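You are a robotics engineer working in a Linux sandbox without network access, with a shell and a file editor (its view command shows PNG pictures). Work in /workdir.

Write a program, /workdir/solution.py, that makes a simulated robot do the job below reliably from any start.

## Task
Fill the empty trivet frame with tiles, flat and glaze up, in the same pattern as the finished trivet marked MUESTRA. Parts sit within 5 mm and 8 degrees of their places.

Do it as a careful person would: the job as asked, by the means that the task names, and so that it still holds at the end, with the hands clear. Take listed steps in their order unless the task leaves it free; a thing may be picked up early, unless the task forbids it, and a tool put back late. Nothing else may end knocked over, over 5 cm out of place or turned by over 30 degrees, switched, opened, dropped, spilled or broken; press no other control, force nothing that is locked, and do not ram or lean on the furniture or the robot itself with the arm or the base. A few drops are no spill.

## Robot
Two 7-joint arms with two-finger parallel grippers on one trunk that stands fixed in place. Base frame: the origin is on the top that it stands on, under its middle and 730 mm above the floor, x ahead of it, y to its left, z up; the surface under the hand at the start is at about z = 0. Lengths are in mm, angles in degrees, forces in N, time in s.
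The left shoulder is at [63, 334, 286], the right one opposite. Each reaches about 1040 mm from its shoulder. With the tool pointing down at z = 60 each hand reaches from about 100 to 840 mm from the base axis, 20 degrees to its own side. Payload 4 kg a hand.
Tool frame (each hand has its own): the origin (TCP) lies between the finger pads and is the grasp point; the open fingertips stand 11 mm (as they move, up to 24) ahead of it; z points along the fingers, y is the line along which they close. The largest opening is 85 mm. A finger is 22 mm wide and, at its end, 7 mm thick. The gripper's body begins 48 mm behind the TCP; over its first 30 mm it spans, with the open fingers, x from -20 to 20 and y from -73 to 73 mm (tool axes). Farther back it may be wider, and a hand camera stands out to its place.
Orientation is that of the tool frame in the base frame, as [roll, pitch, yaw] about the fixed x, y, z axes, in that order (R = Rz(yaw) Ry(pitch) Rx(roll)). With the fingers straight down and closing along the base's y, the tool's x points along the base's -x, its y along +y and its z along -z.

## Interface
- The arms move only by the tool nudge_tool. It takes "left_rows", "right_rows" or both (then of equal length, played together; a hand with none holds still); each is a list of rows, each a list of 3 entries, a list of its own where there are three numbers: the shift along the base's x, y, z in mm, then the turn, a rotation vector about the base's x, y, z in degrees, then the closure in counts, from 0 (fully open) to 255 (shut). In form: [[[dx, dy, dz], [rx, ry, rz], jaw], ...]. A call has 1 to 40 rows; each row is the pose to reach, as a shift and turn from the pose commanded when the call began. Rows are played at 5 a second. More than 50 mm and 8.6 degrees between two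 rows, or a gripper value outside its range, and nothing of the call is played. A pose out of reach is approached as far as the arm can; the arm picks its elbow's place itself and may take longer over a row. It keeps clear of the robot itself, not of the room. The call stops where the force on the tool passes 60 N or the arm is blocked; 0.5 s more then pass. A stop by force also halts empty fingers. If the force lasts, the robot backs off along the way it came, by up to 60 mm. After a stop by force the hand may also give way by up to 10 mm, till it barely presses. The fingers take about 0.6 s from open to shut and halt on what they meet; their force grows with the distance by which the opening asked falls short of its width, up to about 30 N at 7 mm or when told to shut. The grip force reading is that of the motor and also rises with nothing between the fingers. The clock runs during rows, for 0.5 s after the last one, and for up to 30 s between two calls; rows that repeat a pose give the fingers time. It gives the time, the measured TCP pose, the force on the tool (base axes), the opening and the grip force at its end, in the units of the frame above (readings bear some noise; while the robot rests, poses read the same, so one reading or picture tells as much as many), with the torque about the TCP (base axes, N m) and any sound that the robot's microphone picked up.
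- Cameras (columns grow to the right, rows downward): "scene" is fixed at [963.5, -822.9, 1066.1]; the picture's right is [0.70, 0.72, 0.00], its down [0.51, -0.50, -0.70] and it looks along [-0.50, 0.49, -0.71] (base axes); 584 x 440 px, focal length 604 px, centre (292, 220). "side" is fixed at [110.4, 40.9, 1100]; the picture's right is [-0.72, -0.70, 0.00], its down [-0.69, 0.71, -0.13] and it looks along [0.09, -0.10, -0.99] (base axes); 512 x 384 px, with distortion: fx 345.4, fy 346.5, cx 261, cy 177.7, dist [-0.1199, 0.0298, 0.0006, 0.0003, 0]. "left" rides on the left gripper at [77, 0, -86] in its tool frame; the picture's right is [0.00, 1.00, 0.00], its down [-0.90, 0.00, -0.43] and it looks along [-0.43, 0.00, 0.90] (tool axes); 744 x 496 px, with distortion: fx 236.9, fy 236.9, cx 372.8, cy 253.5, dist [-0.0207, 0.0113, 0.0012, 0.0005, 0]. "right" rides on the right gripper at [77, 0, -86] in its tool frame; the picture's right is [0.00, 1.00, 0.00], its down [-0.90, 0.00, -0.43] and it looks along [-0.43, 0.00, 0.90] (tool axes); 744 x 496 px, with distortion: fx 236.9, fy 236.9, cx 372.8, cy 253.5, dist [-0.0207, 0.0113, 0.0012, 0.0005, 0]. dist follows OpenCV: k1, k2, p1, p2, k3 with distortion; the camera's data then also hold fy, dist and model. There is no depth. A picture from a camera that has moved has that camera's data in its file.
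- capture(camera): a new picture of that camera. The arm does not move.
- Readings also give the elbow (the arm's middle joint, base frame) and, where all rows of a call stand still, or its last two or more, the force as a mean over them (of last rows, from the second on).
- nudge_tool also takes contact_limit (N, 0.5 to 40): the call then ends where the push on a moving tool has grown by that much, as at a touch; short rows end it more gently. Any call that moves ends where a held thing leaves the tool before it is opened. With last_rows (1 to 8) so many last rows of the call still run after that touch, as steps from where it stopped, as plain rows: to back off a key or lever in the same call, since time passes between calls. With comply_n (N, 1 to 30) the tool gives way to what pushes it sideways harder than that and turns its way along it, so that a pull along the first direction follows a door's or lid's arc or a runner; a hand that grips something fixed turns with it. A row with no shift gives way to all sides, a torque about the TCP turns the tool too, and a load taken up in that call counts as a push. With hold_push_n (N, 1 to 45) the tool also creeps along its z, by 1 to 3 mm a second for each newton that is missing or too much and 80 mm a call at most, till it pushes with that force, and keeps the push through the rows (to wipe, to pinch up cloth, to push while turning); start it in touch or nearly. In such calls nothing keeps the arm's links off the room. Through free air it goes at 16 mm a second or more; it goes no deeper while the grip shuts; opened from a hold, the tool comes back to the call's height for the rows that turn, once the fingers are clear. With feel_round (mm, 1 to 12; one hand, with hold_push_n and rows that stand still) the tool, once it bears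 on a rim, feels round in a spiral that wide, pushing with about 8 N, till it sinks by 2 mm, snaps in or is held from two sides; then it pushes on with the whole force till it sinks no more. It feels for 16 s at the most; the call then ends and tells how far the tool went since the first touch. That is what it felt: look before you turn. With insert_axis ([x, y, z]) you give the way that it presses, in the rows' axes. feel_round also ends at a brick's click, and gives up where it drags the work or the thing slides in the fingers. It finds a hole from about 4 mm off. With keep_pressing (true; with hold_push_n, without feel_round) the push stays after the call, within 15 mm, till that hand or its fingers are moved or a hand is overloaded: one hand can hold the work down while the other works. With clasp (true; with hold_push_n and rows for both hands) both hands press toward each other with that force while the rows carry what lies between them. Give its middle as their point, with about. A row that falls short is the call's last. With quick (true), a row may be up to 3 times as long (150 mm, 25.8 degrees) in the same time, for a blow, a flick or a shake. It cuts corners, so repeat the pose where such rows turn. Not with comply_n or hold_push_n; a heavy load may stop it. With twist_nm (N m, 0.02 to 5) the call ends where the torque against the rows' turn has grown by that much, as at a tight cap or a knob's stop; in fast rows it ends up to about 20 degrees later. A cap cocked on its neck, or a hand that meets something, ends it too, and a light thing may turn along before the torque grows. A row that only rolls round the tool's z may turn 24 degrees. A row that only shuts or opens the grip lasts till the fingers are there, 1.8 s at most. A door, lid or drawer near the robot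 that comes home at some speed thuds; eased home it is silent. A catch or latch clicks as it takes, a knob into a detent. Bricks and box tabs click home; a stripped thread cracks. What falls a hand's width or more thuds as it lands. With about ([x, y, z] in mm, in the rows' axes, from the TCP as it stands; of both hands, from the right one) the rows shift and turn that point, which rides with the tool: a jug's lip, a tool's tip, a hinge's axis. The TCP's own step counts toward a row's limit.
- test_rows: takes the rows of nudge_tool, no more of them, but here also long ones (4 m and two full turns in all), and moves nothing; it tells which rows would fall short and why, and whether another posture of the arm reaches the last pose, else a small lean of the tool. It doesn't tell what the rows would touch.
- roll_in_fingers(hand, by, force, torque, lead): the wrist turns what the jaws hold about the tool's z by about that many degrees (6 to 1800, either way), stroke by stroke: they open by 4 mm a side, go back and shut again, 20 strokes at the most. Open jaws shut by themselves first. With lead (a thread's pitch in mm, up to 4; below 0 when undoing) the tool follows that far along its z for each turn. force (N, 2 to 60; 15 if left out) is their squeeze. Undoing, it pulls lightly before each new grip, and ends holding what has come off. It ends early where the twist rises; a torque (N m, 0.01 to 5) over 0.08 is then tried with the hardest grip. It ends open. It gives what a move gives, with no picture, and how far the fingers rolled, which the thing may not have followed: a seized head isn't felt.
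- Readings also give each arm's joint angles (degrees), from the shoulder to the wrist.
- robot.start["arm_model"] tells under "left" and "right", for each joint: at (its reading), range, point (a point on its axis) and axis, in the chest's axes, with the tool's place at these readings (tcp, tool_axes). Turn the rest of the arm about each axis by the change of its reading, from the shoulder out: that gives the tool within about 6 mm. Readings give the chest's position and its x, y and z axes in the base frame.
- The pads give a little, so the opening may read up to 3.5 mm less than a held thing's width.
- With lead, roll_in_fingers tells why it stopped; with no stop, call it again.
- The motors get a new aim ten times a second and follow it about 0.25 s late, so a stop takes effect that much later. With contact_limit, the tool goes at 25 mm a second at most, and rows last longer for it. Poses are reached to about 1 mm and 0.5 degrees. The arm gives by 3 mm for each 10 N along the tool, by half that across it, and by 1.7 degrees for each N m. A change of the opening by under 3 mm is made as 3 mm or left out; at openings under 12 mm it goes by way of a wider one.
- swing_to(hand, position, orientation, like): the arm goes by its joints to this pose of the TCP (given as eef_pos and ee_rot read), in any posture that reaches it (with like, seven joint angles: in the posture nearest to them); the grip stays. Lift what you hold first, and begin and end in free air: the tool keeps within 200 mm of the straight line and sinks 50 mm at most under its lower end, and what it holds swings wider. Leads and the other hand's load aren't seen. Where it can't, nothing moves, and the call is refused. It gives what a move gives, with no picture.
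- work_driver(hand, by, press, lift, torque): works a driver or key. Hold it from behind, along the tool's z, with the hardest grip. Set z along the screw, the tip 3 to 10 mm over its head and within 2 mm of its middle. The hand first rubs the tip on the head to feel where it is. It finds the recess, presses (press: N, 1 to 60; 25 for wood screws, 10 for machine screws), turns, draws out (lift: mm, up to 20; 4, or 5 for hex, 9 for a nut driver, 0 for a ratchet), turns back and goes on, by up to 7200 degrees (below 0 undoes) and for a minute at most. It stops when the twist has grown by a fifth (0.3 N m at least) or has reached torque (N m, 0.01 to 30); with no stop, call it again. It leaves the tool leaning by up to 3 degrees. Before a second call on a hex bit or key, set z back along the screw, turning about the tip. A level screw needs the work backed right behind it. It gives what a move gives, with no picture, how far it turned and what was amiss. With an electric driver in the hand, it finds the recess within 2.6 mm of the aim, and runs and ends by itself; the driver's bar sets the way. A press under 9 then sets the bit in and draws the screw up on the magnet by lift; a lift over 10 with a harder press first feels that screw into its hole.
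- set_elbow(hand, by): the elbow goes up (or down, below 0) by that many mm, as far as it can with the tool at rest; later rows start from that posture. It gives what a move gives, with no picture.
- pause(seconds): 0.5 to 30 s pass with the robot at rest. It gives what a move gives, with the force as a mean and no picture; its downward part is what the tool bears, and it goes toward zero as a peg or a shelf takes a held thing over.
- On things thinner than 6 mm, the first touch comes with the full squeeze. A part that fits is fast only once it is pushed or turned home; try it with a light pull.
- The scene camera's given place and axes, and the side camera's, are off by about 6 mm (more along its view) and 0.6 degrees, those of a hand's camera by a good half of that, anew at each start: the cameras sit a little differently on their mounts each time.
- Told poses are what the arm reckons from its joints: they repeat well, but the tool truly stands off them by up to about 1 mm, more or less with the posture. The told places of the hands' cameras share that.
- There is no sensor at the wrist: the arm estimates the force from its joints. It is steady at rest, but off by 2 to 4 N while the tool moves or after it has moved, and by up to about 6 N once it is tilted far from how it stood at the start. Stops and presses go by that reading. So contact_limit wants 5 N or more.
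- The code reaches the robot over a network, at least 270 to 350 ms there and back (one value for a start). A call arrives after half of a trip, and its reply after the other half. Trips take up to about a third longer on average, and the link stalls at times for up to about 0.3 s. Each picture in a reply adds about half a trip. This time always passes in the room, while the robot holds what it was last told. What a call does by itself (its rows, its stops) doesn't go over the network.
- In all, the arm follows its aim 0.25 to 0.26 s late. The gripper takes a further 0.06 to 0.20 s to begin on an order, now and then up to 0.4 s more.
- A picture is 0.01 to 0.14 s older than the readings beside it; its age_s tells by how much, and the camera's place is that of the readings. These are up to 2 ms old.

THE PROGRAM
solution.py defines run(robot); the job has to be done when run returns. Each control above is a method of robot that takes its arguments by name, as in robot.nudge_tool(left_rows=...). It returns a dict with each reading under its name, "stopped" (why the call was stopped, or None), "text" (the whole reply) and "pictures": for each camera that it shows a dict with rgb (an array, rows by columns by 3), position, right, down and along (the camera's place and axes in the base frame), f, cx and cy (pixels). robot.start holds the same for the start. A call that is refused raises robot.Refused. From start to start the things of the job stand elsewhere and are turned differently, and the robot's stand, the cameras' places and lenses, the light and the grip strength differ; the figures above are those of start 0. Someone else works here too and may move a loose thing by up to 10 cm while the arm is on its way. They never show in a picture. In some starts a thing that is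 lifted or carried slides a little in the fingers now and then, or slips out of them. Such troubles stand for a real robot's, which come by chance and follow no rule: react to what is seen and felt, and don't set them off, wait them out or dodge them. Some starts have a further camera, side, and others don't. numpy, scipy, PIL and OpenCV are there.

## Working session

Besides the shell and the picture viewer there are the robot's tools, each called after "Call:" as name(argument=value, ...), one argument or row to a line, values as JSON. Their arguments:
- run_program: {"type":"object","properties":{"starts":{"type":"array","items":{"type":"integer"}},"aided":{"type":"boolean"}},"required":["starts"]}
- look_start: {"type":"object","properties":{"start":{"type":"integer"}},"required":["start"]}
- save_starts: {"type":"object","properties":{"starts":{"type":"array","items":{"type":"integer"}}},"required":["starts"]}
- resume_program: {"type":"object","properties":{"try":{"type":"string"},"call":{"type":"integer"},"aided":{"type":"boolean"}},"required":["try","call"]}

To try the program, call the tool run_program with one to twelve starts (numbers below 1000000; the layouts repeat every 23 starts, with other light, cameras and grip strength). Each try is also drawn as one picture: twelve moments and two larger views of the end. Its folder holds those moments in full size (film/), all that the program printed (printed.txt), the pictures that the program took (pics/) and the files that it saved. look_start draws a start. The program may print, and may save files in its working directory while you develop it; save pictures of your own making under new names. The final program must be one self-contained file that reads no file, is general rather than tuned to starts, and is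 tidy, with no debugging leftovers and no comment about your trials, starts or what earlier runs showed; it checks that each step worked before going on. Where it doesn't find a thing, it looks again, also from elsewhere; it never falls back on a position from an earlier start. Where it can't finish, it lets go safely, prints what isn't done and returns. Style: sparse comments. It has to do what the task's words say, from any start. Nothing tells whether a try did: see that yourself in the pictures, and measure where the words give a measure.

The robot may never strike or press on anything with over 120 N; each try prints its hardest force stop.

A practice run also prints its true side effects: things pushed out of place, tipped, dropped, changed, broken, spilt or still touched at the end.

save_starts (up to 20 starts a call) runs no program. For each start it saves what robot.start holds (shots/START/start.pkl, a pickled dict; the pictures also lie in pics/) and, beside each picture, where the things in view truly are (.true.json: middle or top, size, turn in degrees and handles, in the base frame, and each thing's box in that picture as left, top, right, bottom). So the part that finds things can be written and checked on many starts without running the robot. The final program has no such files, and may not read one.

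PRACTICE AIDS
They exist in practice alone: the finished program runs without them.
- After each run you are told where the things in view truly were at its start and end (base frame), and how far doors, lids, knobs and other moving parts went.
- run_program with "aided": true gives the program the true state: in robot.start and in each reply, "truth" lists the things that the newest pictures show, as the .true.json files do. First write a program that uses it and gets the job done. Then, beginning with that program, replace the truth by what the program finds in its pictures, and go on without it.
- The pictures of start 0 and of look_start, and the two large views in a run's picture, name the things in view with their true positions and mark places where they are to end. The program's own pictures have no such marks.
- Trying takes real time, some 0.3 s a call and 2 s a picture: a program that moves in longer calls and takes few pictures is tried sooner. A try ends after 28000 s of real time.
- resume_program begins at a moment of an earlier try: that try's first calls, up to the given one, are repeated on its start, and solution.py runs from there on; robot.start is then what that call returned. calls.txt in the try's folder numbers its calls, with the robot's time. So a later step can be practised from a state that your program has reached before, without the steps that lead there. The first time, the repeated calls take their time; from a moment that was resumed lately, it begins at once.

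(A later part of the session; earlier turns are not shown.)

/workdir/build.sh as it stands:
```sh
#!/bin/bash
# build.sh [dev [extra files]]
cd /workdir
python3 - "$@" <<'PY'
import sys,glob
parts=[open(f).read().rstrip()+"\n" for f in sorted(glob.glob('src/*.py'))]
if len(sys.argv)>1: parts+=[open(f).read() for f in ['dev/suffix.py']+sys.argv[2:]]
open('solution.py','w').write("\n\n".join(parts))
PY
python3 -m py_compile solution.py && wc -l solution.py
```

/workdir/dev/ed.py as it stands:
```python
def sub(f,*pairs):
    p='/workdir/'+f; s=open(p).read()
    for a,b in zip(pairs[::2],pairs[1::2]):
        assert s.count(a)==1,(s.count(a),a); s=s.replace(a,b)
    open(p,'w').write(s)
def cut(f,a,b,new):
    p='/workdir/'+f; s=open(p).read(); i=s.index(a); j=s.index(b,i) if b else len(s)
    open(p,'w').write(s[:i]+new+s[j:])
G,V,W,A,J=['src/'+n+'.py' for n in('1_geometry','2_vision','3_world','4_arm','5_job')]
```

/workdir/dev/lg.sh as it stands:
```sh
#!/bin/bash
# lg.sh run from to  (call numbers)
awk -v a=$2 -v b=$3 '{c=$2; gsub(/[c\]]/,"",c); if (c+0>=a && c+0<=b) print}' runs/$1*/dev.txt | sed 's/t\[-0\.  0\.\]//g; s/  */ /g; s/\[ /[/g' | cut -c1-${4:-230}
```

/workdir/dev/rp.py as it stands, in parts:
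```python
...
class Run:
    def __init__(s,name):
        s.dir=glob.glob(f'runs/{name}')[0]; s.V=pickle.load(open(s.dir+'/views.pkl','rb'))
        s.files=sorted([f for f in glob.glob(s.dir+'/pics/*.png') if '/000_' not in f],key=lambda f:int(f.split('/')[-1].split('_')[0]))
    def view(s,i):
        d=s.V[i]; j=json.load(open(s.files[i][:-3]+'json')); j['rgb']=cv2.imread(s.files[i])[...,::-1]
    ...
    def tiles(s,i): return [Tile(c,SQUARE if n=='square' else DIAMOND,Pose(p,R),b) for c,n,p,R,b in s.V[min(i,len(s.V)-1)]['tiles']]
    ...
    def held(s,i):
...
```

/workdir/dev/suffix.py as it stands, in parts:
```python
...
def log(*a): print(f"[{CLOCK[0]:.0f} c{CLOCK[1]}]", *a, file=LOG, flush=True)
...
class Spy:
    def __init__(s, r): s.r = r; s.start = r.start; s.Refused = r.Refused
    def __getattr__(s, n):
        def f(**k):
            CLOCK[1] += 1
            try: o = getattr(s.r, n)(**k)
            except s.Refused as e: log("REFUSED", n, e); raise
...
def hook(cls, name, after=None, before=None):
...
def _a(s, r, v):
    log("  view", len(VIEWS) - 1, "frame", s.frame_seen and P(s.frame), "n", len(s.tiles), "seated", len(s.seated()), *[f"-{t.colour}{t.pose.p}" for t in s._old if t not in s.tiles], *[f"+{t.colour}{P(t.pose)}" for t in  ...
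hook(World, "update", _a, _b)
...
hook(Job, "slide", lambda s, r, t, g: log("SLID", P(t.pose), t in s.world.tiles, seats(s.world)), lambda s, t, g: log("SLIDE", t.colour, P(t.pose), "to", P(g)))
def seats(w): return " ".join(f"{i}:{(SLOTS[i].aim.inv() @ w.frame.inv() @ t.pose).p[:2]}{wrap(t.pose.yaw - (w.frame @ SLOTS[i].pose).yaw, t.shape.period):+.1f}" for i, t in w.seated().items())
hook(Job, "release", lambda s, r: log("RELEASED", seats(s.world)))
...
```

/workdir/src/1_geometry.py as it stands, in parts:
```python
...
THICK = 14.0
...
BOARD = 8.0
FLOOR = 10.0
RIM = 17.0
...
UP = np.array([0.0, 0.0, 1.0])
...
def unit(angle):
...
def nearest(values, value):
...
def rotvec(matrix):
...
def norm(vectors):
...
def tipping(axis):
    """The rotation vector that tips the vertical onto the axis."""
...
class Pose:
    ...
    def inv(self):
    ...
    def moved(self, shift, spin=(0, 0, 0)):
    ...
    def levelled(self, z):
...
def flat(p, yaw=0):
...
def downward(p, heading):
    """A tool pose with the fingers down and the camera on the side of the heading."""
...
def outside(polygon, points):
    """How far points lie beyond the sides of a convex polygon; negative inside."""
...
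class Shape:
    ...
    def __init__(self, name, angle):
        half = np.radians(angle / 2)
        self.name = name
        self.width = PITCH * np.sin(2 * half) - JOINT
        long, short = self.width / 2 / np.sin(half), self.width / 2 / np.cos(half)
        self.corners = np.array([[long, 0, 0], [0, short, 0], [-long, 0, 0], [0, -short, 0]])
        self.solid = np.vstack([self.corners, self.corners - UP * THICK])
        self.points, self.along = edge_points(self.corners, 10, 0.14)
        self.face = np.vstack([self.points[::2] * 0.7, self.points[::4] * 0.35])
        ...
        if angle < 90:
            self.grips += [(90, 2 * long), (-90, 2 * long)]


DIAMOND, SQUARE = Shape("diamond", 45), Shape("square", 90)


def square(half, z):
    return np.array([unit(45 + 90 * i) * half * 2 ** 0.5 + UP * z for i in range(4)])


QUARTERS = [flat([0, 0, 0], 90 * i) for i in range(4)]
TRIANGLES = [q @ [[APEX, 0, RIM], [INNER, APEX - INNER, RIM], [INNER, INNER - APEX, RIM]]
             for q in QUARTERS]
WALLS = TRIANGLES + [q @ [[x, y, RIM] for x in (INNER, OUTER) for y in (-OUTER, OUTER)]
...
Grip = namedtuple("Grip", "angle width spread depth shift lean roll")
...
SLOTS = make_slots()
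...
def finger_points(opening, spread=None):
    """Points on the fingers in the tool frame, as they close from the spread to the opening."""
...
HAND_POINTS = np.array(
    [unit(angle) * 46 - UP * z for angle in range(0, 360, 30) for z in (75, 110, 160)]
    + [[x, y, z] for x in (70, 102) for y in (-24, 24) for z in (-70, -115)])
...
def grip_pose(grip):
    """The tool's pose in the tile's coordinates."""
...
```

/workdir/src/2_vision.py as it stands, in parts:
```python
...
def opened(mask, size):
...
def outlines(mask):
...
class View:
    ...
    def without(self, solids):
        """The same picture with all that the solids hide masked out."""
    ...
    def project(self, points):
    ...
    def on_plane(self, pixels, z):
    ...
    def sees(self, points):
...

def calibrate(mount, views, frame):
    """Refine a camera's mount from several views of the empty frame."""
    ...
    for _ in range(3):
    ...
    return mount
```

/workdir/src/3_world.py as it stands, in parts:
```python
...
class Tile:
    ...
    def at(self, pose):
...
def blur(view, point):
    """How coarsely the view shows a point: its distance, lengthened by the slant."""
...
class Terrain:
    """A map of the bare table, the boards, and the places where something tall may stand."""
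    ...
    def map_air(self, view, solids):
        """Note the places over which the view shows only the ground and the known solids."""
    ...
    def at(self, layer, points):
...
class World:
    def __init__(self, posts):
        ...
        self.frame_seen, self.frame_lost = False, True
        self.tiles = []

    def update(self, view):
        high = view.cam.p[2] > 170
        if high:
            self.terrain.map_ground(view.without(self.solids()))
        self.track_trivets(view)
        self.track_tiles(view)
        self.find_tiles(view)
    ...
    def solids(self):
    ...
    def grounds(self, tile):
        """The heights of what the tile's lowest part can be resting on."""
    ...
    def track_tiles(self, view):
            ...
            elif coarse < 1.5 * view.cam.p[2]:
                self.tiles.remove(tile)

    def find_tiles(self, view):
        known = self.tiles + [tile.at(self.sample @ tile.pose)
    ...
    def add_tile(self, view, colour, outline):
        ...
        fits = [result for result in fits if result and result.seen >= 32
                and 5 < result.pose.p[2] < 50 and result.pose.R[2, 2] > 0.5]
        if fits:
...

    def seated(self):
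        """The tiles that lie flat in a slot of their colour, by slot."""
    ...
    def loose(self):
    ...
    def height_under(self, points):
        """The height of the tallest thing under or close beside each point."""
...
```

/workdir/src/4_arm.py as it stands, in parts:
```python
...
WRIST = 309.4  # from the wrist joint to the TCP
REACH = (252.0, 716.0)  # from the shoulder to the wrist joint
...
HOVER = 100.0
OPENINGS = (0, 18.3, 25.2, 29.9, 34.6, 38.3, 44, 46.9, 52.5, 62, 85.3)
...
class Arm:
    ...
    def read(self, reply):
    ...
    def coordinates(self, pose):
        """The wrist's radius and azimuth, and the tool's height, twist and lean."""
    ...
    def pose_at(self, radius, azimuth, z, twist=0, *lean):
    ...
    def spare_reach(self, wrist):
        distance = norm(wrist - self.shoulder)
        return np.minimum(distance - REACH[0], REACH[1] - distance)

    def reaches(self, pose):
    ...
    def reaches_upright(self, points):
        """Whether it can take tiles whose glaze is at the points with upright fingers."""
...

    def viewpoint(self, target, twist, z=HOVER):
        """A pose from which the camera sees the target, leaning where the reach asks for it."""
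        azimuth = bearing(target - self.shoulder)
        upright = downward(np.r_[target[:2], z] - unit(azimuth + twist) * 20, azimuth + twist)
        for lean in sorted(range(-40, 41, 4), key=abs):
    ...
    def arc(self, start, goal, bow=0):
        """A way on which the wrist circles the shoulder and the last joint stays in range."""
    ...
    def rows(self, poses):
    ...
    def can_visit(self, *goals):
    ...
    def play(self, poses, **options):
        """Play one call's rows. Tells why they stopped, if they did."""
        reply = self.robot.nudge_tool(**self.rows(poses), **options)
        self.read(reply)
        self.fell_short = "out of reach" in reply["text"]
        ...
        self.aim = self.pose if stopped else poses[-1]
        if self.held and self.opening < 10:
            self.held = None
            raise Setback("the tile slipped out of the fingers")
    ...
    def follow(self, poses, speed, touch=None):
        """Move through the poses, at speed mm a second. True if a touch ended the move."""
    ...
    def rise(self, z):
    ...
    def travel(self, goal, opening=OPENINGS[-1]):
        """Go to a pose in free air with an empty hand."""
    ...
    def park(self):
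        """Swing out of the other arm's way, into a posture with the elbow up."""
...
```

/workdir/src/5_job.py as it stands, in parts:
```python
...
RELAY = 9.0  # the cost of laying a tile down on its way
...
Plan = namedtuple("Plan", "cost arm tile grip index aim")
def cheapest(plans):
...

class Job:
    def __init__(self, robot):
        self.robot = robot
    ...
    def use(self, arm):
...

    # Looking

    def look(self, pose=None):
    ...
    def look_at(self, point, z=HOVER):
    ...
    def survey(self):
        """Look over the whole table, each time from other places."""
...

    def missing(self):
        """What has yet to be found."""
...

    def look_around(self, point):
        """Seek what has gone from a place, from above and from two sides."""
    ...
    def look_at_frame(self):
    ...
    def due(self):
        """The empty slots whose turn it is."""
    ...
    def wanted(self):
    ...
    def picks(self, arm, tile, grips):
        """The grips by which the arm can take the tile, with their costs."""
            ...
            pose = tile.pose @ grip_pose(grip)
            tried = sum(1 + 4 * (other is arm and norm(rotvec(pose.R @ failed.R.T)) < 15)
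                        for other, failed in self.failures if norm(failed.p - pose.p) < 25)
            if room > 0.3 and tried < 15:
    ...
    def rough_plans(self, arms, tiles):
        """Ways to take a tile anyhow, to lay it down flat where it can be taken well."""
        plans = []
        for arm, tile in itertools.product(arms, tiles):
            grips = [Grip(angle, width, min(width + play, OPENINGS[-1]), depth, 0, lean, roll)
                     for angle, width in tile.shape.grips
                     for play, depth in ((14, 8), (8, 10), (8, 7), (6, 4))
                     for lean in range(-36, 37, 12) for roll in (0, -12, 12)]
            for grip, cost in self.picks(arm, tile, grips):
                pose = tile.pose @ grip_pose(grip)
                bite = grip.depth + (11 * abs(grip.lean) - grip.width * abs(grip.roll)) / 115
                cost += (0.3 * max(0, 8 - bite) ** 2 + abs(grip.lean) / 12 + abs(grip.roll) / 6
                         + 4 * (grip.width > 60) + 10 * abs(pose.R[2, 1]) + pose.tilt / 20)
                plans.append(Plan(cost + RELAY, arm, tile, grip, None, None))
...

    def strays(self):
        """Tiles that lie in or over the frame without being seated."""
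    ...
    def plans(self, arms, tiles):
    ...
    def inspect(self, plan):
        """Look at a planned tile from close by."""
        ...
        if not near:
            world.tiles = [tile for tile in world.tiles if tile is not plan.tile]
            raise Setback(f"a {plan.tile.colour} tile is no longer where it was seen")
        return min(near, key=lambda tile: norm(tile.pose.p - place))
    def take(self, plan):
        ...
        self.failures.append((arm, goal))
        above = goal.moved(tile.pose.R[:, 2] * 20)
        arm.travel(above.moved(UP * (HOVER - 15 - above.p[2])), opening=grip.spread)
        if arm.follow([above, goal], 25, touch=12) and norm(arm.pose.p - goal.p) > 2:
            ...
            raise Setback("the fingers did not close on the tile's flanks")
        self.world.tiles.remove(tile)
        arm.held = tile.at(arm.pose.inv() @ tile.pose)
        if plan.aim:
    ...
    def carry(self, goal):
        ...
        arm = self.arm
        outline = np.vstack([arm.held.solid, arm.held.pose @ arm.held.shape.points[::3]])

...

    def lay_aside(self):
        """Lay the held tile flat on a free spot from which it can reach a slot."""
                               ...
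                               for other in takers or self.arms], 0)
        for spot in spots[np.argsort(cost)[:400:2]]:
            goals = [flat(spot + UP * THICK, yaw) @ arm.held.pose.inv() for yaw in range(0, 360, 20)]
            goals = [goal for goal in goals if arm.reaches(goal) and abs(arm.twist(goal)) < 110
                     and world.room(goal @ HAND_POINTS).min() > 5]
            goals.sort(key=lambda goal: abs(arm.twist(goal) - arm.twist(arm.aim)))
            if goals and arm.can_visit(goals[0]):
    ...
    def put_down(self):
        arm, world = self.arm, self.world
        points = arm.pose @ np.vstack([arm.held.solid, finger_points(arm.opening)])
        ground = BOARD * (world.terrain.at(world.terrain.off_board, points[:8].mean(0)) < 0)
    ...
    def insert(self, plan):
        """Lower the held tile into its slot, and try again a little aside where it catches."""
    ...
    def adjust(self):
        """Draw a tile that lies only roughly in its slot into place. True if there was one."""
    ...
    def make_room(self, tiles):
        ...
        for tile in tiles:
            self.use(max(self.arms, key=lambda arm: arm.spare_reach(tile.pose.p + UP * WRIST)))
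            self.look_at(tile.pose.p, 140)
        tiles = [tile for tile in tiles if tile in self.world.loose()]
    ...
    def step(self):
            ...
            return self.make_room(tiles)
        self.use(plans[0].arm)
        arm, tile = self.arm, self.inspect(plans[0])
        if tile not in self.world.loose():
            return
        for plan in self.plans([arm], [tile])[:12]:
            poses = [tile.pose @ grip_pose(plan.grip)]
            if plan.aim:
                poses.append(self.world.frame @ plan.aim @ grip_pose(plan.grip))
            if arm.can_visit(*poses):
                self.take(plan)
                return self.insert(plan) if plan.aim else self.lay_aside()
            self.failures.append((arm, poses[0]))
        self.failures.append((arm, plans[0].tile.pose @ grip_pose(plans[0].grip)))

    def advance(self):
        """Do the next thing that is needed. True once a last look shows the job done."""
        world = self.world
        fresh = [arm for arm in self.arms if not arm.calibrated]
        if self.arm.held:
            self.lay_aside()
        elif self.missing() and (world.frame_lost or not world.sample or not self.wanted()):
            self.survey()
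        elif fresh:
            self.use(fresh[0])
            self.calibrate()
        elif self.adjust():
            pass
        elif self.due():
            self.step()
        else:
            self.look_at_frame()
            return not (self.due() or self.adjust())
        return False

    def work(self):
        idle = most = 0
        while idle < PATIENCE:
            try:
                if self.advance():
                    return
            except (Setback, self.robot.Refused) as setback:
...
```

View /workdir/v/a.png

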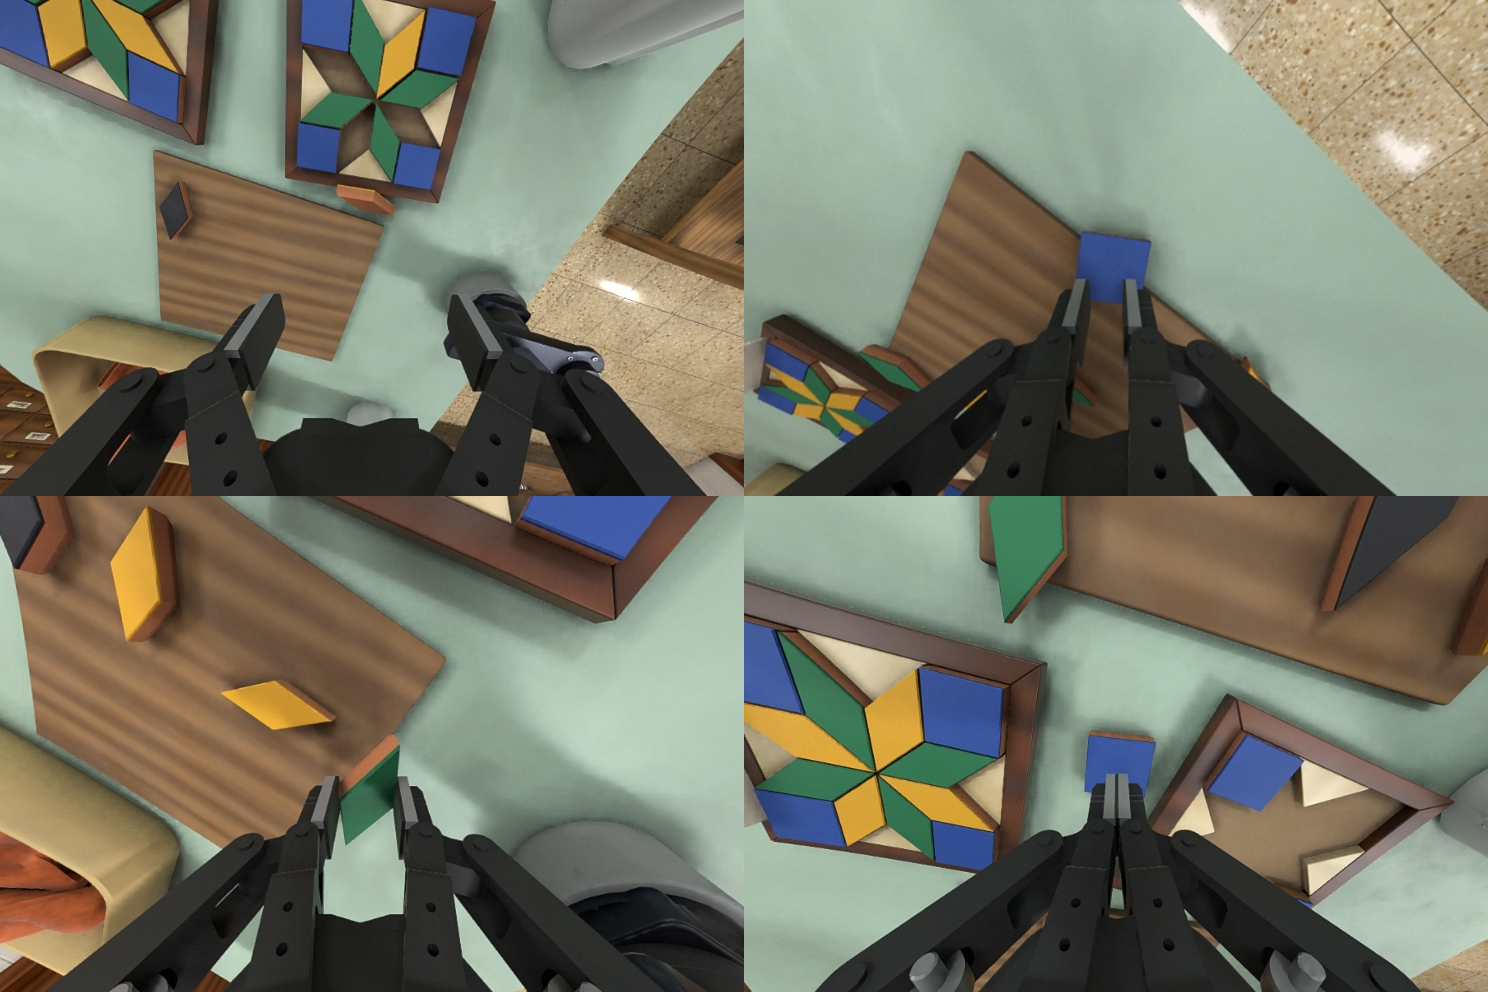

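```bash
cd /workdir && dev/lg.sh 011_start1 133 142 150; dev/lg.sh 011_start7 107 111 150; cat > /tmp/x.py <<'E'
import re
def run(robot):
    global JOB
    JOB = job = Job(Spy(robot))
    for a in job.arms: a.park()
    arm = job.arms[0]; print(arm.shoulder, robot.start["arm_model"]["right"]["range"], list(robot.capture(camera="right").keys()))
    def first_short(poses):
        t = robot.test_rows(**arm.rows(poses))["text"]; m = re.search(r"[Rr]ows? (\d+)", t)
        return (int(m.group(1)) - 1, t.split(": ")[2][:32]) if m and "short" in t else (None, "")
    why = set()
    for twist in (0, 50, 100):
        arm.travel(arm.pose_at(380, -60, 100, twist))
        for lean in (0, 15, 30):
            out = []
            for z in (35, 100, 140, 210):
                poses = [downward(arm.columns["right"] + unit(-60) * (r - WRIST * np.sin(np.radians(lean))) + UP * z, twist - 60).moved(0, unit(30) * lean) for r in range(330, 173, -4)]
                i, w = first_short(poses); why.add(w)
                p = poses[-1 if i is None else i]
                out.append("r%.0f w%.0f h%.0f %s|" % (arm.coordinates(p)[0], norm(p @ (-UP * WRIST) - arm.shoulder), norm((p @ [22, 0, -100] - arm.shoulder)[:2]), w[14:18]))
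            print(twist, lean, *out)
    for r in (250, 330, 420):
        out = []
        for d in (0, 45, 90, 135, 180):
            arm.travel(arm.pose_at(380, -30, 100, 0))
            p0 = arm.pose_at(380, -30, 35, 0); p1 = downward(arm.columns["right"] + unit(-30) * r + UP * 35, -30).moved(0, unit(60 + d) * 48)
            i, w = first_short(arm.arc(p0, p1) + [p1]); why.add(w)
            out.append(f"{d}:{arm.reaches(p1)} {i} {w[:20]}|")
        print(r, *out)
    print(why)
E
./build.sh dev /tmp/x.py
```

```text
[250 c133] play l 1 [178.2 -445.8 210. ] e [-1.3 -0.2 -0.4] [0.2 0.3 -0.3] F 1.3 op 85.2 J3/7 [-25.5, -8.4] 
[250 c134] view 35 frame False n 14 seated 3
[252 c135] play l 4 [96.7 -489.9 140. ] e [79.6 41.9 70.4] [0.1 0.4 6.7] F 0.8 op 85.2 J3/7 [-25.4, -8.4] the arm fell short
[252 c135] SETBACK make_room the arm fell short
[253 c136] play l 1 [181. -434.1 210. ] e [-1.8 1. -1.4] [0.1 0.1 -0.1] F 1.5 op 85.2 J3/7 [-25.2, -7.4] 
[253 c137] view 36 frame False n 14 seated 3
[255 c138] play l 1 [181.2 -434.7 220. ] e [0.9 -0.1 -0.4] [0.1 0.1 0.1] F 0.3 op 85.2 J3/7 [-25.3, -6.4] 
[262 c139] swing [-47.9, 1.5, 7.8, 112.3, -0.4, 66.3, 1.0] None
[264 c140] play r 8 [81.2 -434.9 100. ] e [-0.2 0.6 -0.5] [0.3 0.1 -0.1] F 1.6 op 85.2 J3/7 [13.9, 1.6] 
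[264 c141] view 37 frame False n 14 seated 3
[264 c142] TAKE right blue [83.8 -454. 14. ] y-136.8 [45. 42.8 50.8 7. 0. 24. 0. ] slot None cost 13.8
[251 c133] play r 10 [206.2 -585.9 35.8] e [-0.1 0.2 -0.6] [0.1 -0.1 -0.1] F 1.8 op 56.3 J3/7 [3.0, 13.4] 
[253 c134] play r 2 [206.2 -585.9 35.8] e [0.1 -0.1 -0.3] [-0. -0.1 -0.1] F 2.0 op 42.9 J3/7 [3.1, 13.4] 
[255 c135] play r 2 [206.2 -585.9 59.5] e [0.2 0.8 0.3] [-0. -0.1 -0. ] F 1.2 op 42.9 J3/7 [4.3, 12.7] 
[255 c136] hold [0.08, -0.02, 13.5] y-45.0 t[-0.1 -0.1] 20 1.00 0.02
[255 c136] view 36 frame False n 13 seated 3
[260 c138] play r 16 [359.9 -285.1 51.5] e [-0.4 0.4 -0.2] [-0.2 -0.1 -0.1] F 0.5 op 42.9 J3/7 [-7.1, -3.9] 
[260 c139] hold [-0.06, -0.02, 13.5] y-44.6 t[-0.1 -0.1] 20 1.00 0.01
[260 c139] view 37 frame [229.2 -243.3 0. ] y-8.5 n 13 seated 3
[263 c140] play r 8 [359.9 -285.1 28.3] e [0.2 0.4 -0.2] [-0.1 -0. -0.1] F 1.1 op 42.9 J3/7 [-5.2, -4.6] 
[265 c141] play r 2 [359.9 -285.1 28.3] e [0.5 0.4 -0.1] [-0.1 -0. -0.1] F 1.4 op 47.7 J3/7 [-5.2, -4.7] 
[267 c142] play r 3 [359.9 -285.1 80. ] e [0.1 0.6 0. ] [-0.1 -0.1 -0.1] F 1.7 op 47.7 J3/7 [-9.2, -2.3] 
[241 c133] play r 11 [467. 101.8 33.7] e [0.7 -0.9 -0.1] [-0.1 -0.1 0.1] F 1.5 op 56.8 J3/7 [-38.5, 48.1] 
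[242 c134] play r 2 [466.2 102.8 33.8] e [0.2 -1.1 0.2] [-0.1 -0.2 0.1] F 1.5 op 56.8 J3/7 [-38.5, 47.9] 
[244 c135] play r 2 [466.2 102.8 33.8] e [0.2 -1.1 0.2] [-0.1 -0.2 0.1] F 1.8 op 42.8 J3/7 [-38.5, 47.9] 
[245 c136] play r 2 [466.2 102.8 66. ] e [0.4 -0.7 0.1] [0. -0.2 0.1] F -0.3 op 42.8 J3/7 [-40.6, 47.3] 
[245 c137] hold [-0.51, 0.59, 13.97] y134.3 t[0.2 0.1] 20 1.00 0.05
[245 c137] view 36 frame False n 13 seated 3
[249 c139] play r 4 [509.3 45.5 52. ] e [0.2 -0.7 -1.1] [-0.1 -0.1 -0. ] F 0.7 op 42.8 J3/7 [-32.5, 33.1] 
[249 c140] hold [-0.62, 0.58, 13.97] y134.0 t[0.2 0.1] 20 1.00 0.02
[249 c140] view 37 frame False n 13 seated 3
[252 c141] play r 8 [509.3 45.5 29.6] e [0.4 0. -0.9] [0. -0.1 -0. ] F 0.8 op 42.8 J3/7 [-31.6, 32.5] 
[253 c142] play r 2 [509.3 45.5 29.6] e [0.3 0. -0.8] [0. -0.1 -0. ] F 1.1 op 48.0 J3/7 [-31.6, 32.5] 
[199 c107] play l 1 [141. -472. 100.] e [2.2 1.3 0.2] [0.2 0.1 0.9] F 0.9 op 85.2 J3/7 [-19.5, 35.8] 
[199 c108] view 30 frame False n 14 seated 2
[199 c109] TAKE left blue [122.3 -476.9 14. ] y-75.7 [-45. 42.8 50.8 7. 0. -24. 0. ] slot None cost 14.0
[202 c110] play l 3 [126.9 -469.3 85. ] e [0.4 0.6 0.5] [-0.1 -0.2 -0.1] F -2.0 op 50.4 J3/7 [-27.5, 38.7] 
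[205 c111] play l 12 [126.9 -469.3 26.9] e [0. 0.7 -1.1] [-0. -0.2 -0.1] F -0.2 op 50.4 J3/7 [-27.1, 39.6] 
1619 solution.py
```

Call:
run_program(
  starts=[15],
)

```text
start 15: the program ran to its end; ended at 60 s after 72 calls; force stops 0; side effects: none; picture: runs/012_start15/film.png
truly, at the start (base frame, mm): empty trivet frame middle [230.0, -244.0, 9.0], turned -98.0 degrees; green diamond tile middle [217.0, -20.0, 15.0], turned -113.0 degrees; yellow diamond tile middle [279.0, -571.0, 15.0], turned 78.0 degrees; green diamond tile middle [466.0, -637.0, 13.0], turned 144.0 degrees; yellow diamond tile middle [368.0, -95.0, 15.0], turned -95.0 degrees; green diamond tile middle [449.0, 131.0, 15.0], turned -176.0 degrees; yellow diamond tile middle [207.0, -437.0, 15.0], turned -83.0 degrees; green diamond tile middle [428.0, -390.0, 15.0], turned -100.0 degrees; yellow diamond tile middle [293.0, -52.0, 15.0], turned -96.0 degrees; blue square tile middle [239.0, 125.0, 15.0], turned -79.0 degrees; blue square tile middle [379.0, 53.0, 15.0], turned 131.0 degrees; blue square tile middle [206.0, -586.0, 15.0], turned 36.0 degrees; blue square tile middle [383.0, -519.0, 15.0], turned -133.0 degrees; black diamond tile middle [437.0, -50.0, 15.0], turned -96.0 degrees; cut tile board middle [315.0, -505.0, 4.0], turned -90.0 degrees; black diamond tile middle [279.0, -437.0, 15.0], turned -96.0 degrees
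truly, at the end (base frame, mm): empty trivet frame middle [230.0, -244.0, 9.0], turned -98.0 degrees; green diamond tile middle [217.0, -20.0, 15.0], turned -113.0 degrees; yellow diamond tile middle [279.0, -571.0, 15.0], turned 78.0 degrees; green diamond tile middle [466.0, -637.0, 13.0], turned 144.0 degrees; yellow diamond tile middle [368.0, -95.0, 15.0], turned -95.0 degrees; green diamond tile middle [449.0, 131.0, 15.0], turned -176.0 degrees; yellow diamond tile middle [207.0, -437.0, 15.0], turned -83.0 degrees; green diamond tile middle [428.0, -390.0, 15.0], turned -100.0 degrees; yellow diamond tile middle [293.0, -52.0, 15.0], turned -96.0 degrees; blue square tile middle [239.0, 125.0, 15.0], turned -79.0 degrees; blue square tile middle [379.0, 53.0, 15.0], turned 131.0 degrees; blue square tile middle [206.0, -586.0, 15.0], turned 36.0 degrees; blue square tile middle [383.0, -519.0, 15.0], turned -133.0 degrees; cut tile board middle [315.0, -505.0, 4.0], turned -90.0 degrees; black diamond tile middle [279.0, -437.0, 15.0], turned -96.0 degrees; finished trivet middle [510.0, -245.0, 28.0], turned -90.0 degrees
[  60.2 -330.1  285.8] [[-175.0, 175.0], [-126.0, 126.0], [-175.0, 175.0], [2.0, 145.0], [-175.0, 175.0], [-117.0, 117.0], [-175.0, 175.0]] ['stopped', 'text', 'taken', 'pictures']
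0 0 r222 w230 h244  end| r194 w230 h216  end| r174 w239 h196 | r174 w291 h196 |
0 15 r222 w227 h189  end| r198 w228 h165  end| r174 w232 h141 | r174 w283 h141 |
0 30 r226 w227 h140  end| r214 w229 h128  end| r206 w239 h120 meet| r206 w282 h120 meet|
50 0 r222 w230 h237  end| r194 w230 h209  end| r174 w239 h189 | r174 w291 h189 |
50 15 r222 w227 h182  end| r198 w228 h158  end| r174 w232 h135  end| r174 w283 h135 |
50 30 r250 w251 h158 meet| r250 w263 h158 meet| r250 w278 h158 meet| r238 w306 h147 meet|
100 0 r222 w230 h219  end| r194 w230 h191  end| r174 w239 h172 | r174 w291 h172 |
100 15 r222 w227 h166  end| r198 w228 h142  end| r198 w250 h142 meet| r194 w296 h138 meet|
100 30 r258 w259 h152 meet| r258 w271 h152 meet| r258 w285 h152 meet| r254 w318 h148 meet|
250 0:True None | 45:True None | 90:True None | 135:False 4 joint 4, 6 at its en| 180:False 3 joint 4 at its end (|
330 0:True None | 45:True None | 90:True None | 135:False None | 180:False 2 joint 4 at its end (|
420 0:True None | 45:True None | 90:True None | 135:True None | 180:False 2 joint 4 at its end (|
{'', "the arm would meet the robot's b", 'joint 4, 6 at its end (1 is at t', 'joint 4 at its end (1 is at the '}
```

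```bash
cd /workdir && sed -i 's#runs/$1\*/dev.txt#$(ls -d runs/$1* | head -1)/dev.txt#' dev/lg.sh && cat > /tmp/e.py <<'E'
exec(open('dev/ed.py').read())
sub(G,'''            self.grips += [(90, 2 * long), (-90, 2 * long)]
''','''            self.grips += [(90, 2 * long), (-90, 2 * long)]

    def patches(self):
        """Small pieces of all six faces: their middles, and their normals times their areas."""
        middles, areas = [], []
        for corner, *ends in ((0, 1, 3), (4, 7, 5), (0, 4, 1), (1, 5, 2), (2, 6, 3), (3, 7, 0)):
            sides = self.solid[ends] - self.solid[corner]
            counts = np.ceil(norm(sides) / 5).astype(int)
            steps = sides / counts[:, None]
            middles += [self.solid[corner] + np.add(cell, 0.5) @ steps for cell in np.ndindex(*counts)]
            areas += [np.cross(*steps)] * counts.prod()
        return np.array(middles), np.array(areas)
''','for z in (75, 110, 160)]','for z in (75, 110, 160, 240)]')
sub(V,'''            "wood": ''','''            "clay": (hue > 5) & (hue < 24) & (sat > 0.42) & (val > 50),
            "wood": ''','''def calibrate(mount''','''def fit_solid(views, evidence, shape, point):
    """Find how a tile lies, whichever side is up: its pose, its score and its share of matches.

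    The evidence holds, for each view, how well each pixel matches clay and glaze.
    """
    random = np.random.default_rng(0)
    middles, areas = shape.patches()
    glazed, middles = middles[:, 2] == 0, middles + UP * THICK / 2

    def rate(places, axes):
        points, facing = places[:, None] + middles @ axes.swapaxes(1, 2), areas @ axes.swapaxes(1, 2)
        score = total = 0
        for view, image in zip(views, evidence):
            sight = view.cam.p - points
            weight = (facing * sight).sum(2).clip(0) / norm(sight) ** 3
            match = view.at(image, view.project(points))
            score += (weight * np.where(glazed, match[..., 1], match[..., 0])).sum(1)
            total += weight.sum(1)
        return score, score / total

    places = point + random.normal(0, 5, (3000, 3))
    axes = Rotation.from_quat(random.normal(size=(3000, 4))).as_matrix()
    for count, step in ((80, 4), (30, 2.5), (10, 1.5), (3, 0.7), (1, 0.3)):
        best = np.argsort(-rate(places, axes)[0])[:count]
        places, axes = places[best], axes[best]
        for _ in range(6):
            noise = random.normal(0, step, (count * 16, 6)) * (np.arange(count * 16) % 16)[:, None] / 12
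            places = places.repeat(16, 0) + noise[:, :3]
            axes = Rotation.from_rotvec(3 * noise[:, 3:], degrees=True).as_matrix() @ axes.repeat(16, 0)
            best = rate(places, axes)[0].reshape(count, 16).argmax(1) + 16 * np.arange(count)
            places, axes = places[best], axes[best]
    return (Pose(places[0], axes[0]) @ Pose(UP * THICK / 2), *np.ravel(rate(places, axes)))


def calibrate(mount''')
sub(W,'''        self.tiles = []

''','''        self.tiles = []
        self.clay = []  # places where a tile may lie on its edge or upside down

''','''        if high:
            self.terrain.map_air(view, self.solids())
''','''        if high:
            self.terrain.map_air(view, self.solids())
            self.find_clay(view)
''','''and result.pose.R[2, 2] > 0.5]''','''and result.pose.R[2, 2] > 0.7]''','''    def seated(self):''','''    def bare_clay(self, view):
        """The clay in the view that is part of neither a known tile nor a trivet."""
        beside_tiles = view.without([tile.solid for tile in self.tiles]).clear
        beside_all = view.without(self.solids()).clear
        return view.masks["clay"] & np.where(view.rgb[..., 0] > 135, beside_tiles, beside_all)

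    def find_clay(self, view):
        self.clay = [place for place in self.clay if blur(view, place) > 400 or not view.sees(place)]
        for outline in outlines(opened(self.bare_clay(view), int(1400 / view.cam.p[2]) | 1)):
            ground = view.on_plane(outline, RIM)
            place = ground.mean(0)
            if (250 < cv2.contourArea(np.float32(ground[:, :2])) < 5000 and blur(view, place) < 450
                    and self.terrain.at(self.terrain.off_tall, place) > -25
                    and outside(self.terrain.table, place) < 0):
                self.clay = [other for other in self.clay if norm(other - place) > 40] + [place]

    def upset_tile(self, views, place, kinds):
        """The tile of one of these colours and shapes that lies at the place, any side up."""
        options = []
        for colour, shape in kinds:
            evidence = []
            for view in views:
                rest = view.without([tile.solid for tile in self.tiles]).clear
                bare = view.masks["table"] | view.masks["wood"]
                clay, glaze = self.bare_clay(view), view.masks[colour] & rest
                image = np.dstack([1.0 * clay - glaze - bare, 1.0 * glaze - clay - bare])
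                evidence.append(cv2.GaussianBlur(image - 0.1, (0, 0), 2))
            pose, score, share = fit_solid(views, evidence, shape, place)
            options += [(score, Tile(colour, shape, pose))] if share > 0.4 else []
        return max(options, key=lambda option: option[0])[1] if options else None

    def seated(self):''')
sub(A,'''        return np.minimum(distance - REACH[0], REACH[1] - distance)''','''        short_of_other_arm = (wrist[..., 1] + self.shoulder[1]) * self.side + 80
        return np.min([distance - REACH[0], REACH[1] - distance, short_of_other_arm], 0)''',
'twist, z=HOVER):','twist, z=HOVER, back=20):','unit(azimuth + twist) * 20','unit(azimuth + twist) * back',
'''        reply = self.robot.nudge_tool(**self.rows(poses), **options)
''','''        before, reply = self.opening, self.robot.nudge_tool(**self.rows(poses), **options)
''','''        if self.held and self.opening < 10:
''','''        if self.held and (stopped or self.opening < before - 2):
            self.read(self.robot.pause(seconds=0.8))
        if self.held and self.opening < THICK / 2:
''')
cut(J,'    def missing(self)','    def look_around','''    def lacking(self):
        """The colours and shapes of the tiles that have yet to be found."""
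        needed = Counter(zip(self.world.pattern, [slot.shape for slot in SLOTS]))
        return needed - Counter((tile.colour, tile.shape) for tile in self.world.tiles)

    def missing(self):
        if self.world.frame_lost or not self.world.sample:
            return ["the empty frame" if self.world.frame_lost else "the sample"]
        return [f"a {colour} {shape.name}" for colour, shape in self.lacking().elements()]

''')
cut(J,'''        plans = []
        for arm, tile in itertools.product(arms, tiles):
            grips = [Grip(angle, width, min''','    def strays','''        plans = []
        for arm, tile in itertools.product(arms, tiles):
            grips = {grip: cost for grip, cost in rough_grips(tile.shape)
                     if (tile.pose @ grip_pose(grip)).R[2, 2] < -0.5}
            for grip, cost in self.picks(arm, tile, grips):
                pose = tile.pose @ grip_pose(grip)
                cost += RELAY + grips[grip] + 10 * abs(pose.R[2, 1]) + pose.tilt / 20
                plans.append(Plan(cost, arm, tile, grip, None, None))
        return cheapest(plans)

''')
sub(J,'''class Job:
''','''def rough_grips(shape):
    """Grips from all sides, with costs for a poor hold and for the steps that have to follow."""
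    for (angle, width), play in itertools.product(shape.grips, (14, 7)):
        spread, by_tips = min(width + play, OPENINGS[-1]), width > shape.width
        for depth, lean, roll in itertools.product((9, 7, 4), range(-36, 37, 12), (0, -12, 12)):
            bite = depth + (11 * abs(lean) - width * abs(roll)) / 115
            cost = 0.3 * max(0, 8 - bite) ** 2 + abs(lean) / 12 + abs(roll) / 6 + 4 * by_tips
            yield Grip(angle, width, spread, depth, 0, lean, roll), cost
            yield Grip(angle, width, spread, THICK - depth, 0, lean + 180, roll), cost + 30
        if by_tips or shape is SQUARE:
            for depth, side in itertools.product((8, 10.5), (1, -1)):
                yield Grip(angle, width, spread, depth, -8 * side, 130 * side, 0), 12
    for angle, play, shift in itertools.product(np.arange(0, 360, 22.5), (20, 9), (0, 4, 8)):
        yield Grip(angle, THICK, THICK + play, THICK / 2, shift, 90, 90), 3 + shift / 4


def laying_attitude(held):
    """The tool's attitude in which a held tile lies flat, topples onto its back or stands."""
    upright = downward([0, 0, 0], 0)
    tip = tipping((upright @ held.pose).R[:, 2])
    rest = (0, 45, 90, 180)[np.searchsorted([55, 110, 137], norm(tip))]
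    return upright.moved(0, tip * (rest / (norm(tip) + 1e-9) - 1))


class Job:
''')
cut(J,'''        outline = np.vstack([arm.held.solid, arm.held.pose''','    def lay_aside','''        hand = np.vstack([arm.held.solid, arm.held.pose @ arm.held.shape.points[::3],
                          finger_points(arm.opening)[72::3], HAND_POINTS])

        def heights(bow):
            """How high the tool has to be along the way."""
            poses = arm.arc(arm.aim, goal, bow)
            points = np.array([pose @ hand - UP * pose.p[2] for pose in poses])
            under = self.world.height_under(points).clip(BOARD, Terrain.TALL)
            return (under - points[..., 2]).max(1), (FLOOR + THICK - points[..., 2]).max()

        ways = {bow: heights(bow) for bow in range(-120, 81, 40)}
        bow = min(ways, key=lambda bow: ways[bow][0].max() + ways[bow][0].mean() + abs(bow + 20) / 20)
        z = max(ways[bow][0].max() + 8, ways[bow][1] + 8, goal.p[2])
        arm.rise(z)
        ends = [pose.moved(UP * (z - pose.p[2])) for pose in (arm.aim, goal)]
        arm.follow(arm.arc(*ends, bow) + [goal], 120)

    def release(self):
        """Let go of the held tile, note where it should lie, and draw the hand back."""
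        arm = self.arm
        tile, arm.held = arm.held.at(arm.pose @ arm.held.pose), None
        if tile.pose.R[2, 2] > 0.9:
            top = THICK + nearest(self.world.grounds(tile), tile.pose.p[2] - THICK)
            self.world.tiles.append(tile.at(tile.pose.levelled(top)))
        arm.grip(arm.opening + 5)
        arm.follow([arm.aim @ Pose(-UP * 40)], 80)
        self.look_at(tile.pose.p)

''')
sub(J,'''        for spot in spots[np.argsort(cost)[:400:2]]:
            goals = [flat(spot + UP * THICK, yaw) @ arm.held.pose.inv() for yaw in range(0, 360, 20)]
''','''        attitude = laying_attitude(arm.held)
        solid = attitude @ arm.held.solid
        attitude = attitude.moved(-np.r_[solid[:, :2].mean(0), solid[:, 2].min()])
        for spot in spots[np.argsort(cost)[:400:2]]:
            goals = [flat(spot, yaw) @ attitude for yaw in range(0, 360, 20)]
''','''abs(arm.twist(goal) - arm.twist(arm.aim)))''','''norm((arm.coordinates(goal) - arm.coordinates(arm.aim))[3:]))''',
'''np.vstack([arm.held.solid, finger_points(arm.opening)])''','''np.vstack([arm.held.solid, finger_points(arm.opening, arm.opening + 5)])''',
'''        above = goal.moved(tile.pose.R[:, 2] * 20)
''','''        closing = goal.R[:, 1]
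        above = goal.moved((UP - closing * closing[2]) * 28)
''','''        arm.travel(above.moved(UP * (HOVER - 15 - above.p[2]))''','''        arm.travel(above.moved(UP * max(0, HOVER - 10 - above.p[2]))''')
cut(J,'''        self.use(plans[0].arm)
''','    def work','''        self.use(plans[0].arm)
        self.failures.append((self.arm, plans[0].tile.pose @ grip_pose(plans[0].grip)))
        tile = self.inspect(plans[0])
        doubt = self.failures.pop()
        if tile in self.world.loose() and not self.execute(self.plans([self.arm], [tile])):
            self.failures.append(doubt)

    def execute(self, plans):
        """Carry out the first plan that the arm can follow. True if there was one."""
        for plan in plans[:20]:
            poses = [plan.tile.pose @ grip_pose(plan.grip)]
            if plan.aim:
                poses.append(self.world.frame @ plan.aim @ grip_pose(plan.grip))
            self.use(plan.arm)
            if plan.arm.can_visit(*poses):
                self.take(plan)
                self.insert(plan) if plan.aim else self.lay_aside()
                return True
            self.failures.append((plan.arm, poses[0]))
        return False

    def turn_up(self):
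        """Take a tile that shows its clay a step nearer to lying glaze up."""
        world = self.world
        place = min(world.clay, key=lambda place: norm(place - self.arm.pose.p))
        self.use(self.arm_for(place))
        views = [self.look(self.arm.viewpoint(place, twist, back=-15)) for twist in (-110, 110, 0)]
        world.clay = [other for other in world.clay if norm(other - place) > 40]
        tile = world.upset_tile(views, place, self.lacking())
        if tile:
            self.execute(self.rough_plans(self.arms, [tile]))

    def advance(self):
        """Do the next thing that is needed. True once a last look shows the job done."""
        world = self.world
        fresh = [arm for arm in self.arms if not arm.calibrated]
        if self.arm.held:
            self.lay_aside()
        elif world.frame_lost or not world.sample:
            self.survey()
        elif fresh:
            self.use(fresh[0])
            self.calibrate()
        elif self.lacking() and world.clay:
            self.turn_up()
        elif self.lacking() and not self.wanted():
            self.survey()
        elif not self.due():
            self.look_at_frame()
            return not (self.adjust() or self.due())
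        elif not self.adjust():
            self.step()
        return False

''')
sub(J,'''            self.use(max(self.arms, key=lambda arm: arm.spare_reach(tile.pose.p + UP * WRIST)))
''','''            self.use(self.arm_for(tile.pose.p))
''','''    # Looking
''','''    def arm_for(self, point):
        return min(self.arms, key=lambda arm: (not arm.reaches_upright(point),
                                               norm(arm.shoulder - point)))

    # Looking
''','''        self.world.tiles.remove(tile)
        arm.held''','''        self.world.forget(tile)
        arm.held''','''            world.tiles = [tile for tile in world.tiles if tile is not plan.tile]
''','''            world.forget(plan.tile)
''','''            tried = sum(1 + 4 * (other is arm and norm(rotvec(pose.R @ failed.R.T)) < 15)
''','''            tried = sum(0.5 + 5 * (other is arm and norm(rotvec(pose.R @ failed.R.T)) < 8)
''')
sub(W,'''                self.tiles.remove(tile)

''','''                self.forget(tile)

    def forget(self, tile):
        self.tiles = [other for other in self.tiles if other is not tile]

''')
sub('dev/suffix.py','def seats(w)','''hook(World, "upset_tile", lambda s, r, v, p, k: log("UPSET", p, r and (r.colour, r.solid.mean(0), r.pose.R[:, 2], r.pose.R[:, 0])))
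def restore(job, name, call):
    """dev: take the trivets and mounts from an earlier try"""
    V = [d for d in pickle.load(open(f"/workdir/runs/{name}/views.pkl", "rb")) if d["call"] <= call] if isinstance(name, str) else name
    w, d = job.world, V[-1]
    w.frame, w.sample, w.pattern, w.frame_lost = Pose(*d["frame"]), Pose(*d["sample"]), d["pattern"], False
    for a in job.arms: a.mount, a.calibrated = Pose(*[d for d in V if d["hand"] == a.name][-1]["mount"]), True
    job.survey()
    job.handled.update(w.seated().keys())
def seats(w)''','"seated", len(s.seated()),','"seated", len(s.seated()), *[f"clay{c[:2]}" for c in s.clay],')
E
python3 /tmp/e.py; cat > dev/mk.py <<'E'
# mk.py run call -> prints STATE literal
import sys,pickle,numpy as np
V=[d for d in pickle.load(open(f'/workdir/runs/{sys.argv[1]}/views.pkl','rb')) if d['call']<=int(sys.argv[2])]
o=[[d for d in V if d['hand']==h][-1] for h in('left','right')]+[V[-1]]
print('STATE =',[dict(hand=d['hand'],pattern=d['pattern'],**{k:d[k] and [x.tolist() for x in d[k]] for k in('frame','sample','mount')}) for d in o])
print('''_work = Job.work
def work(job): restore(job, STATE, 0); _work(job)
Job.work = work''')
E
cat > /tmp/a.py <<'E'
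exec(open('dev/rp.py').read())
for name in ('011_start7','011_start15','011_start4'):
  r=Run(name); T=r.world(0).terrain; out=[]
  for i,d in enumerate(r.V[:100]):
    if d['tool'][0][2]<85 or d['held']: continue
    v=r.view(i); x=r.world(max(i+1,15)); x.terrain=T
    T.map_air(v,x.solids()); x.find_clay(v)
    if x.clay: out.append(f"{i}:{[c[:2].round().tolist() for c in x.clay]}")
  print(name,*out)
E
python3 /tmp/a.py; python3 dev/mk.py 011_start7 380 > /tmp/x.py; ./build.sh dev /tmp/x.py
```

```text
011_start7 7:[[275.0, -88.0]] 57:[[402.0, -214.0]] 76:[[417.0, -144.0]] 77:[[160.0, -114.0]] 85:[[419.0, -102.0]] 92:[[210.0, -90.0]] 93:[[206.0, -91.0]] 94:[[210.0, -90.0]] 99:[[211.0, -89.0]]
011_start15
011_start4 64:[[469.0, -256.0]] 72:[[405.0, -205.0], [406.0, -159.0]] 88:[[406.0, -207.0]] 94:[[227.0, -163.0]]
1741 solution.py
```

Call:
resume_program(
  try="011_start7",
  call=430,
)

```text
start 7: the program crashed; ended at 718 s after 0 calls; force stops 0; side effects: none; picture: runs/013_start7/film.png
truly, at the start (base frame, mm): empty trivet frame middle [231.0, -190.0, 9.0], turned -80.0 degrees; green diamond tile middle [170.0, 14.0, 13.0], turned 98.0 degrees; yellow diamond tile middle [351.0, -387.0, 15.0], turned -89.0 degrees; green diamond tile middle [432.0, -333.0, 15.0], turned 178.0 degrees; yellow diamond tile middle [351.0, -3.0, 15.0], turned -95.0 degrees; green diamond tile middle [363.0, 159.0, 15.0], turned 78.0 degrees; yellow diamond tile middle [190.0, -572.0, 15.0], turned 142.0 degrees; green diamond tile middle [304.0, -464.0, 15.0], turned 8.0 degrees; yellow diamond tile middle [248.0, 15.0, 15.0], turned 21.0 degrees; blue square tile middle [254.0, 107.0, 15.0], turned -43.0 degrees; blue square tile middle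 [437.0, 102.0, 15.0], turned -15.0 degrees; blue square tile middle [122.0, -477.0, 7.0], turned 150.0 degrees; blue square tile middle [334.0, -591.0, 14.0], turned -142.0 degrees; cut tile board middle [315.0, -455.0, 4.0], turned -90.0 degrees; black diamond tile middle [279.0, -387.0, 15.0], turned -96.0 degrees; black diamond tile middle [423.0, -3.0, 15.0], turned -97.0 degrees
truly, at the end (base frame, mm): empty trivet frame middle [231.0, -190.0, 9.0], turned -80.0 degrees; green diamond tile middle [209.0, -155.0, 17.0], turned 123.0 degrees; yellow diamond tile middle [270.0, -199.0, 17.0], turned -13.0 degrees; green diamond tile middle [266.0, -168.0, 17.0], turned -147.0 degrees; yellow diamond tile middle [222.0, -229.0, 17.0], turned -103.0 degrees; green diamond tile middle [195.0, -212.0, 17.0], turned 33.0 degrees; yellow diamond tile middle [239.0, -151.0, 17.0], turned -102.0 degrees; green diamond tile middle [253.0, -227.0, 17.0], turned 123.0 degrees; yellow diamond tile middle [207.0, -91.0, 16.0], turned -5.0 degrees; blue square tile middle [169.0, -146.0, 17.0], turned -80.0 degrees; blue square tile middle [186.0, -252.0, 17.0], turned -80.0 degrees; blue square tile middle [275.0, -128.0, 17.0], turned -81.0 degrees; blue square tile middle [293.0, -234.0, 17.0], turned 10.0 degrees; black diamond tile middle [279.0, -387.0, 15.0], turned -96.0 degrees; black diamond tile middle [423.0, -3.0, 15.0], turned -97.0 degrees; star tile board middle [315.0, 65.0, 4.0], turned -90.0 degrees
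Traceback (most recent call last):
  File "solution.py", line 1729, in run
    JOB = job = Job(Spy(robot)); t0 = time.process_time()
                ~~~^^^^^^^^^^^^
  File "solution.py", line 1172, in __init__
    self.arms = [Arm(robot, "right"), Arm(robot, "left")]
                 ~~~^^^^^^^^^^^^^^^^
  File "solution.py", line 964, in __init__
    picture = robot.start["pictures"][name]
              ~~~~~~~~~~~~~~~~~~~~~~~^^^^^^
KeyError: 'right'
```

```bash
cd /workdir && cat > /tmp/e.py <<'E'
exec(open('dev/ed.py').read())
sub('dev/suffix.py','''    def __init__(s, r): s.r = r; s.start = r.start; s.Refused = r.Refused
''','''    def __init__(s, r):
        s.r = r; s.start = r.start; s.Refused = r.Refused
        if r.start.get("t", 1) > 0:
            s.start = {**r.start, **r.pause(seconds=0.5), "pictures": {n: r.capture(camera=n)["pictures"][n] for n in ("left", "right")}}
''')
sub('dev/rp.py','''.split('_')[0]))
''','''.split('_')[0]))[-len(s.V):]
''')
E
python3 /tmp/e.py; ./build.sh dev /tmp/x.py
```

```text
1744 solution.py
```

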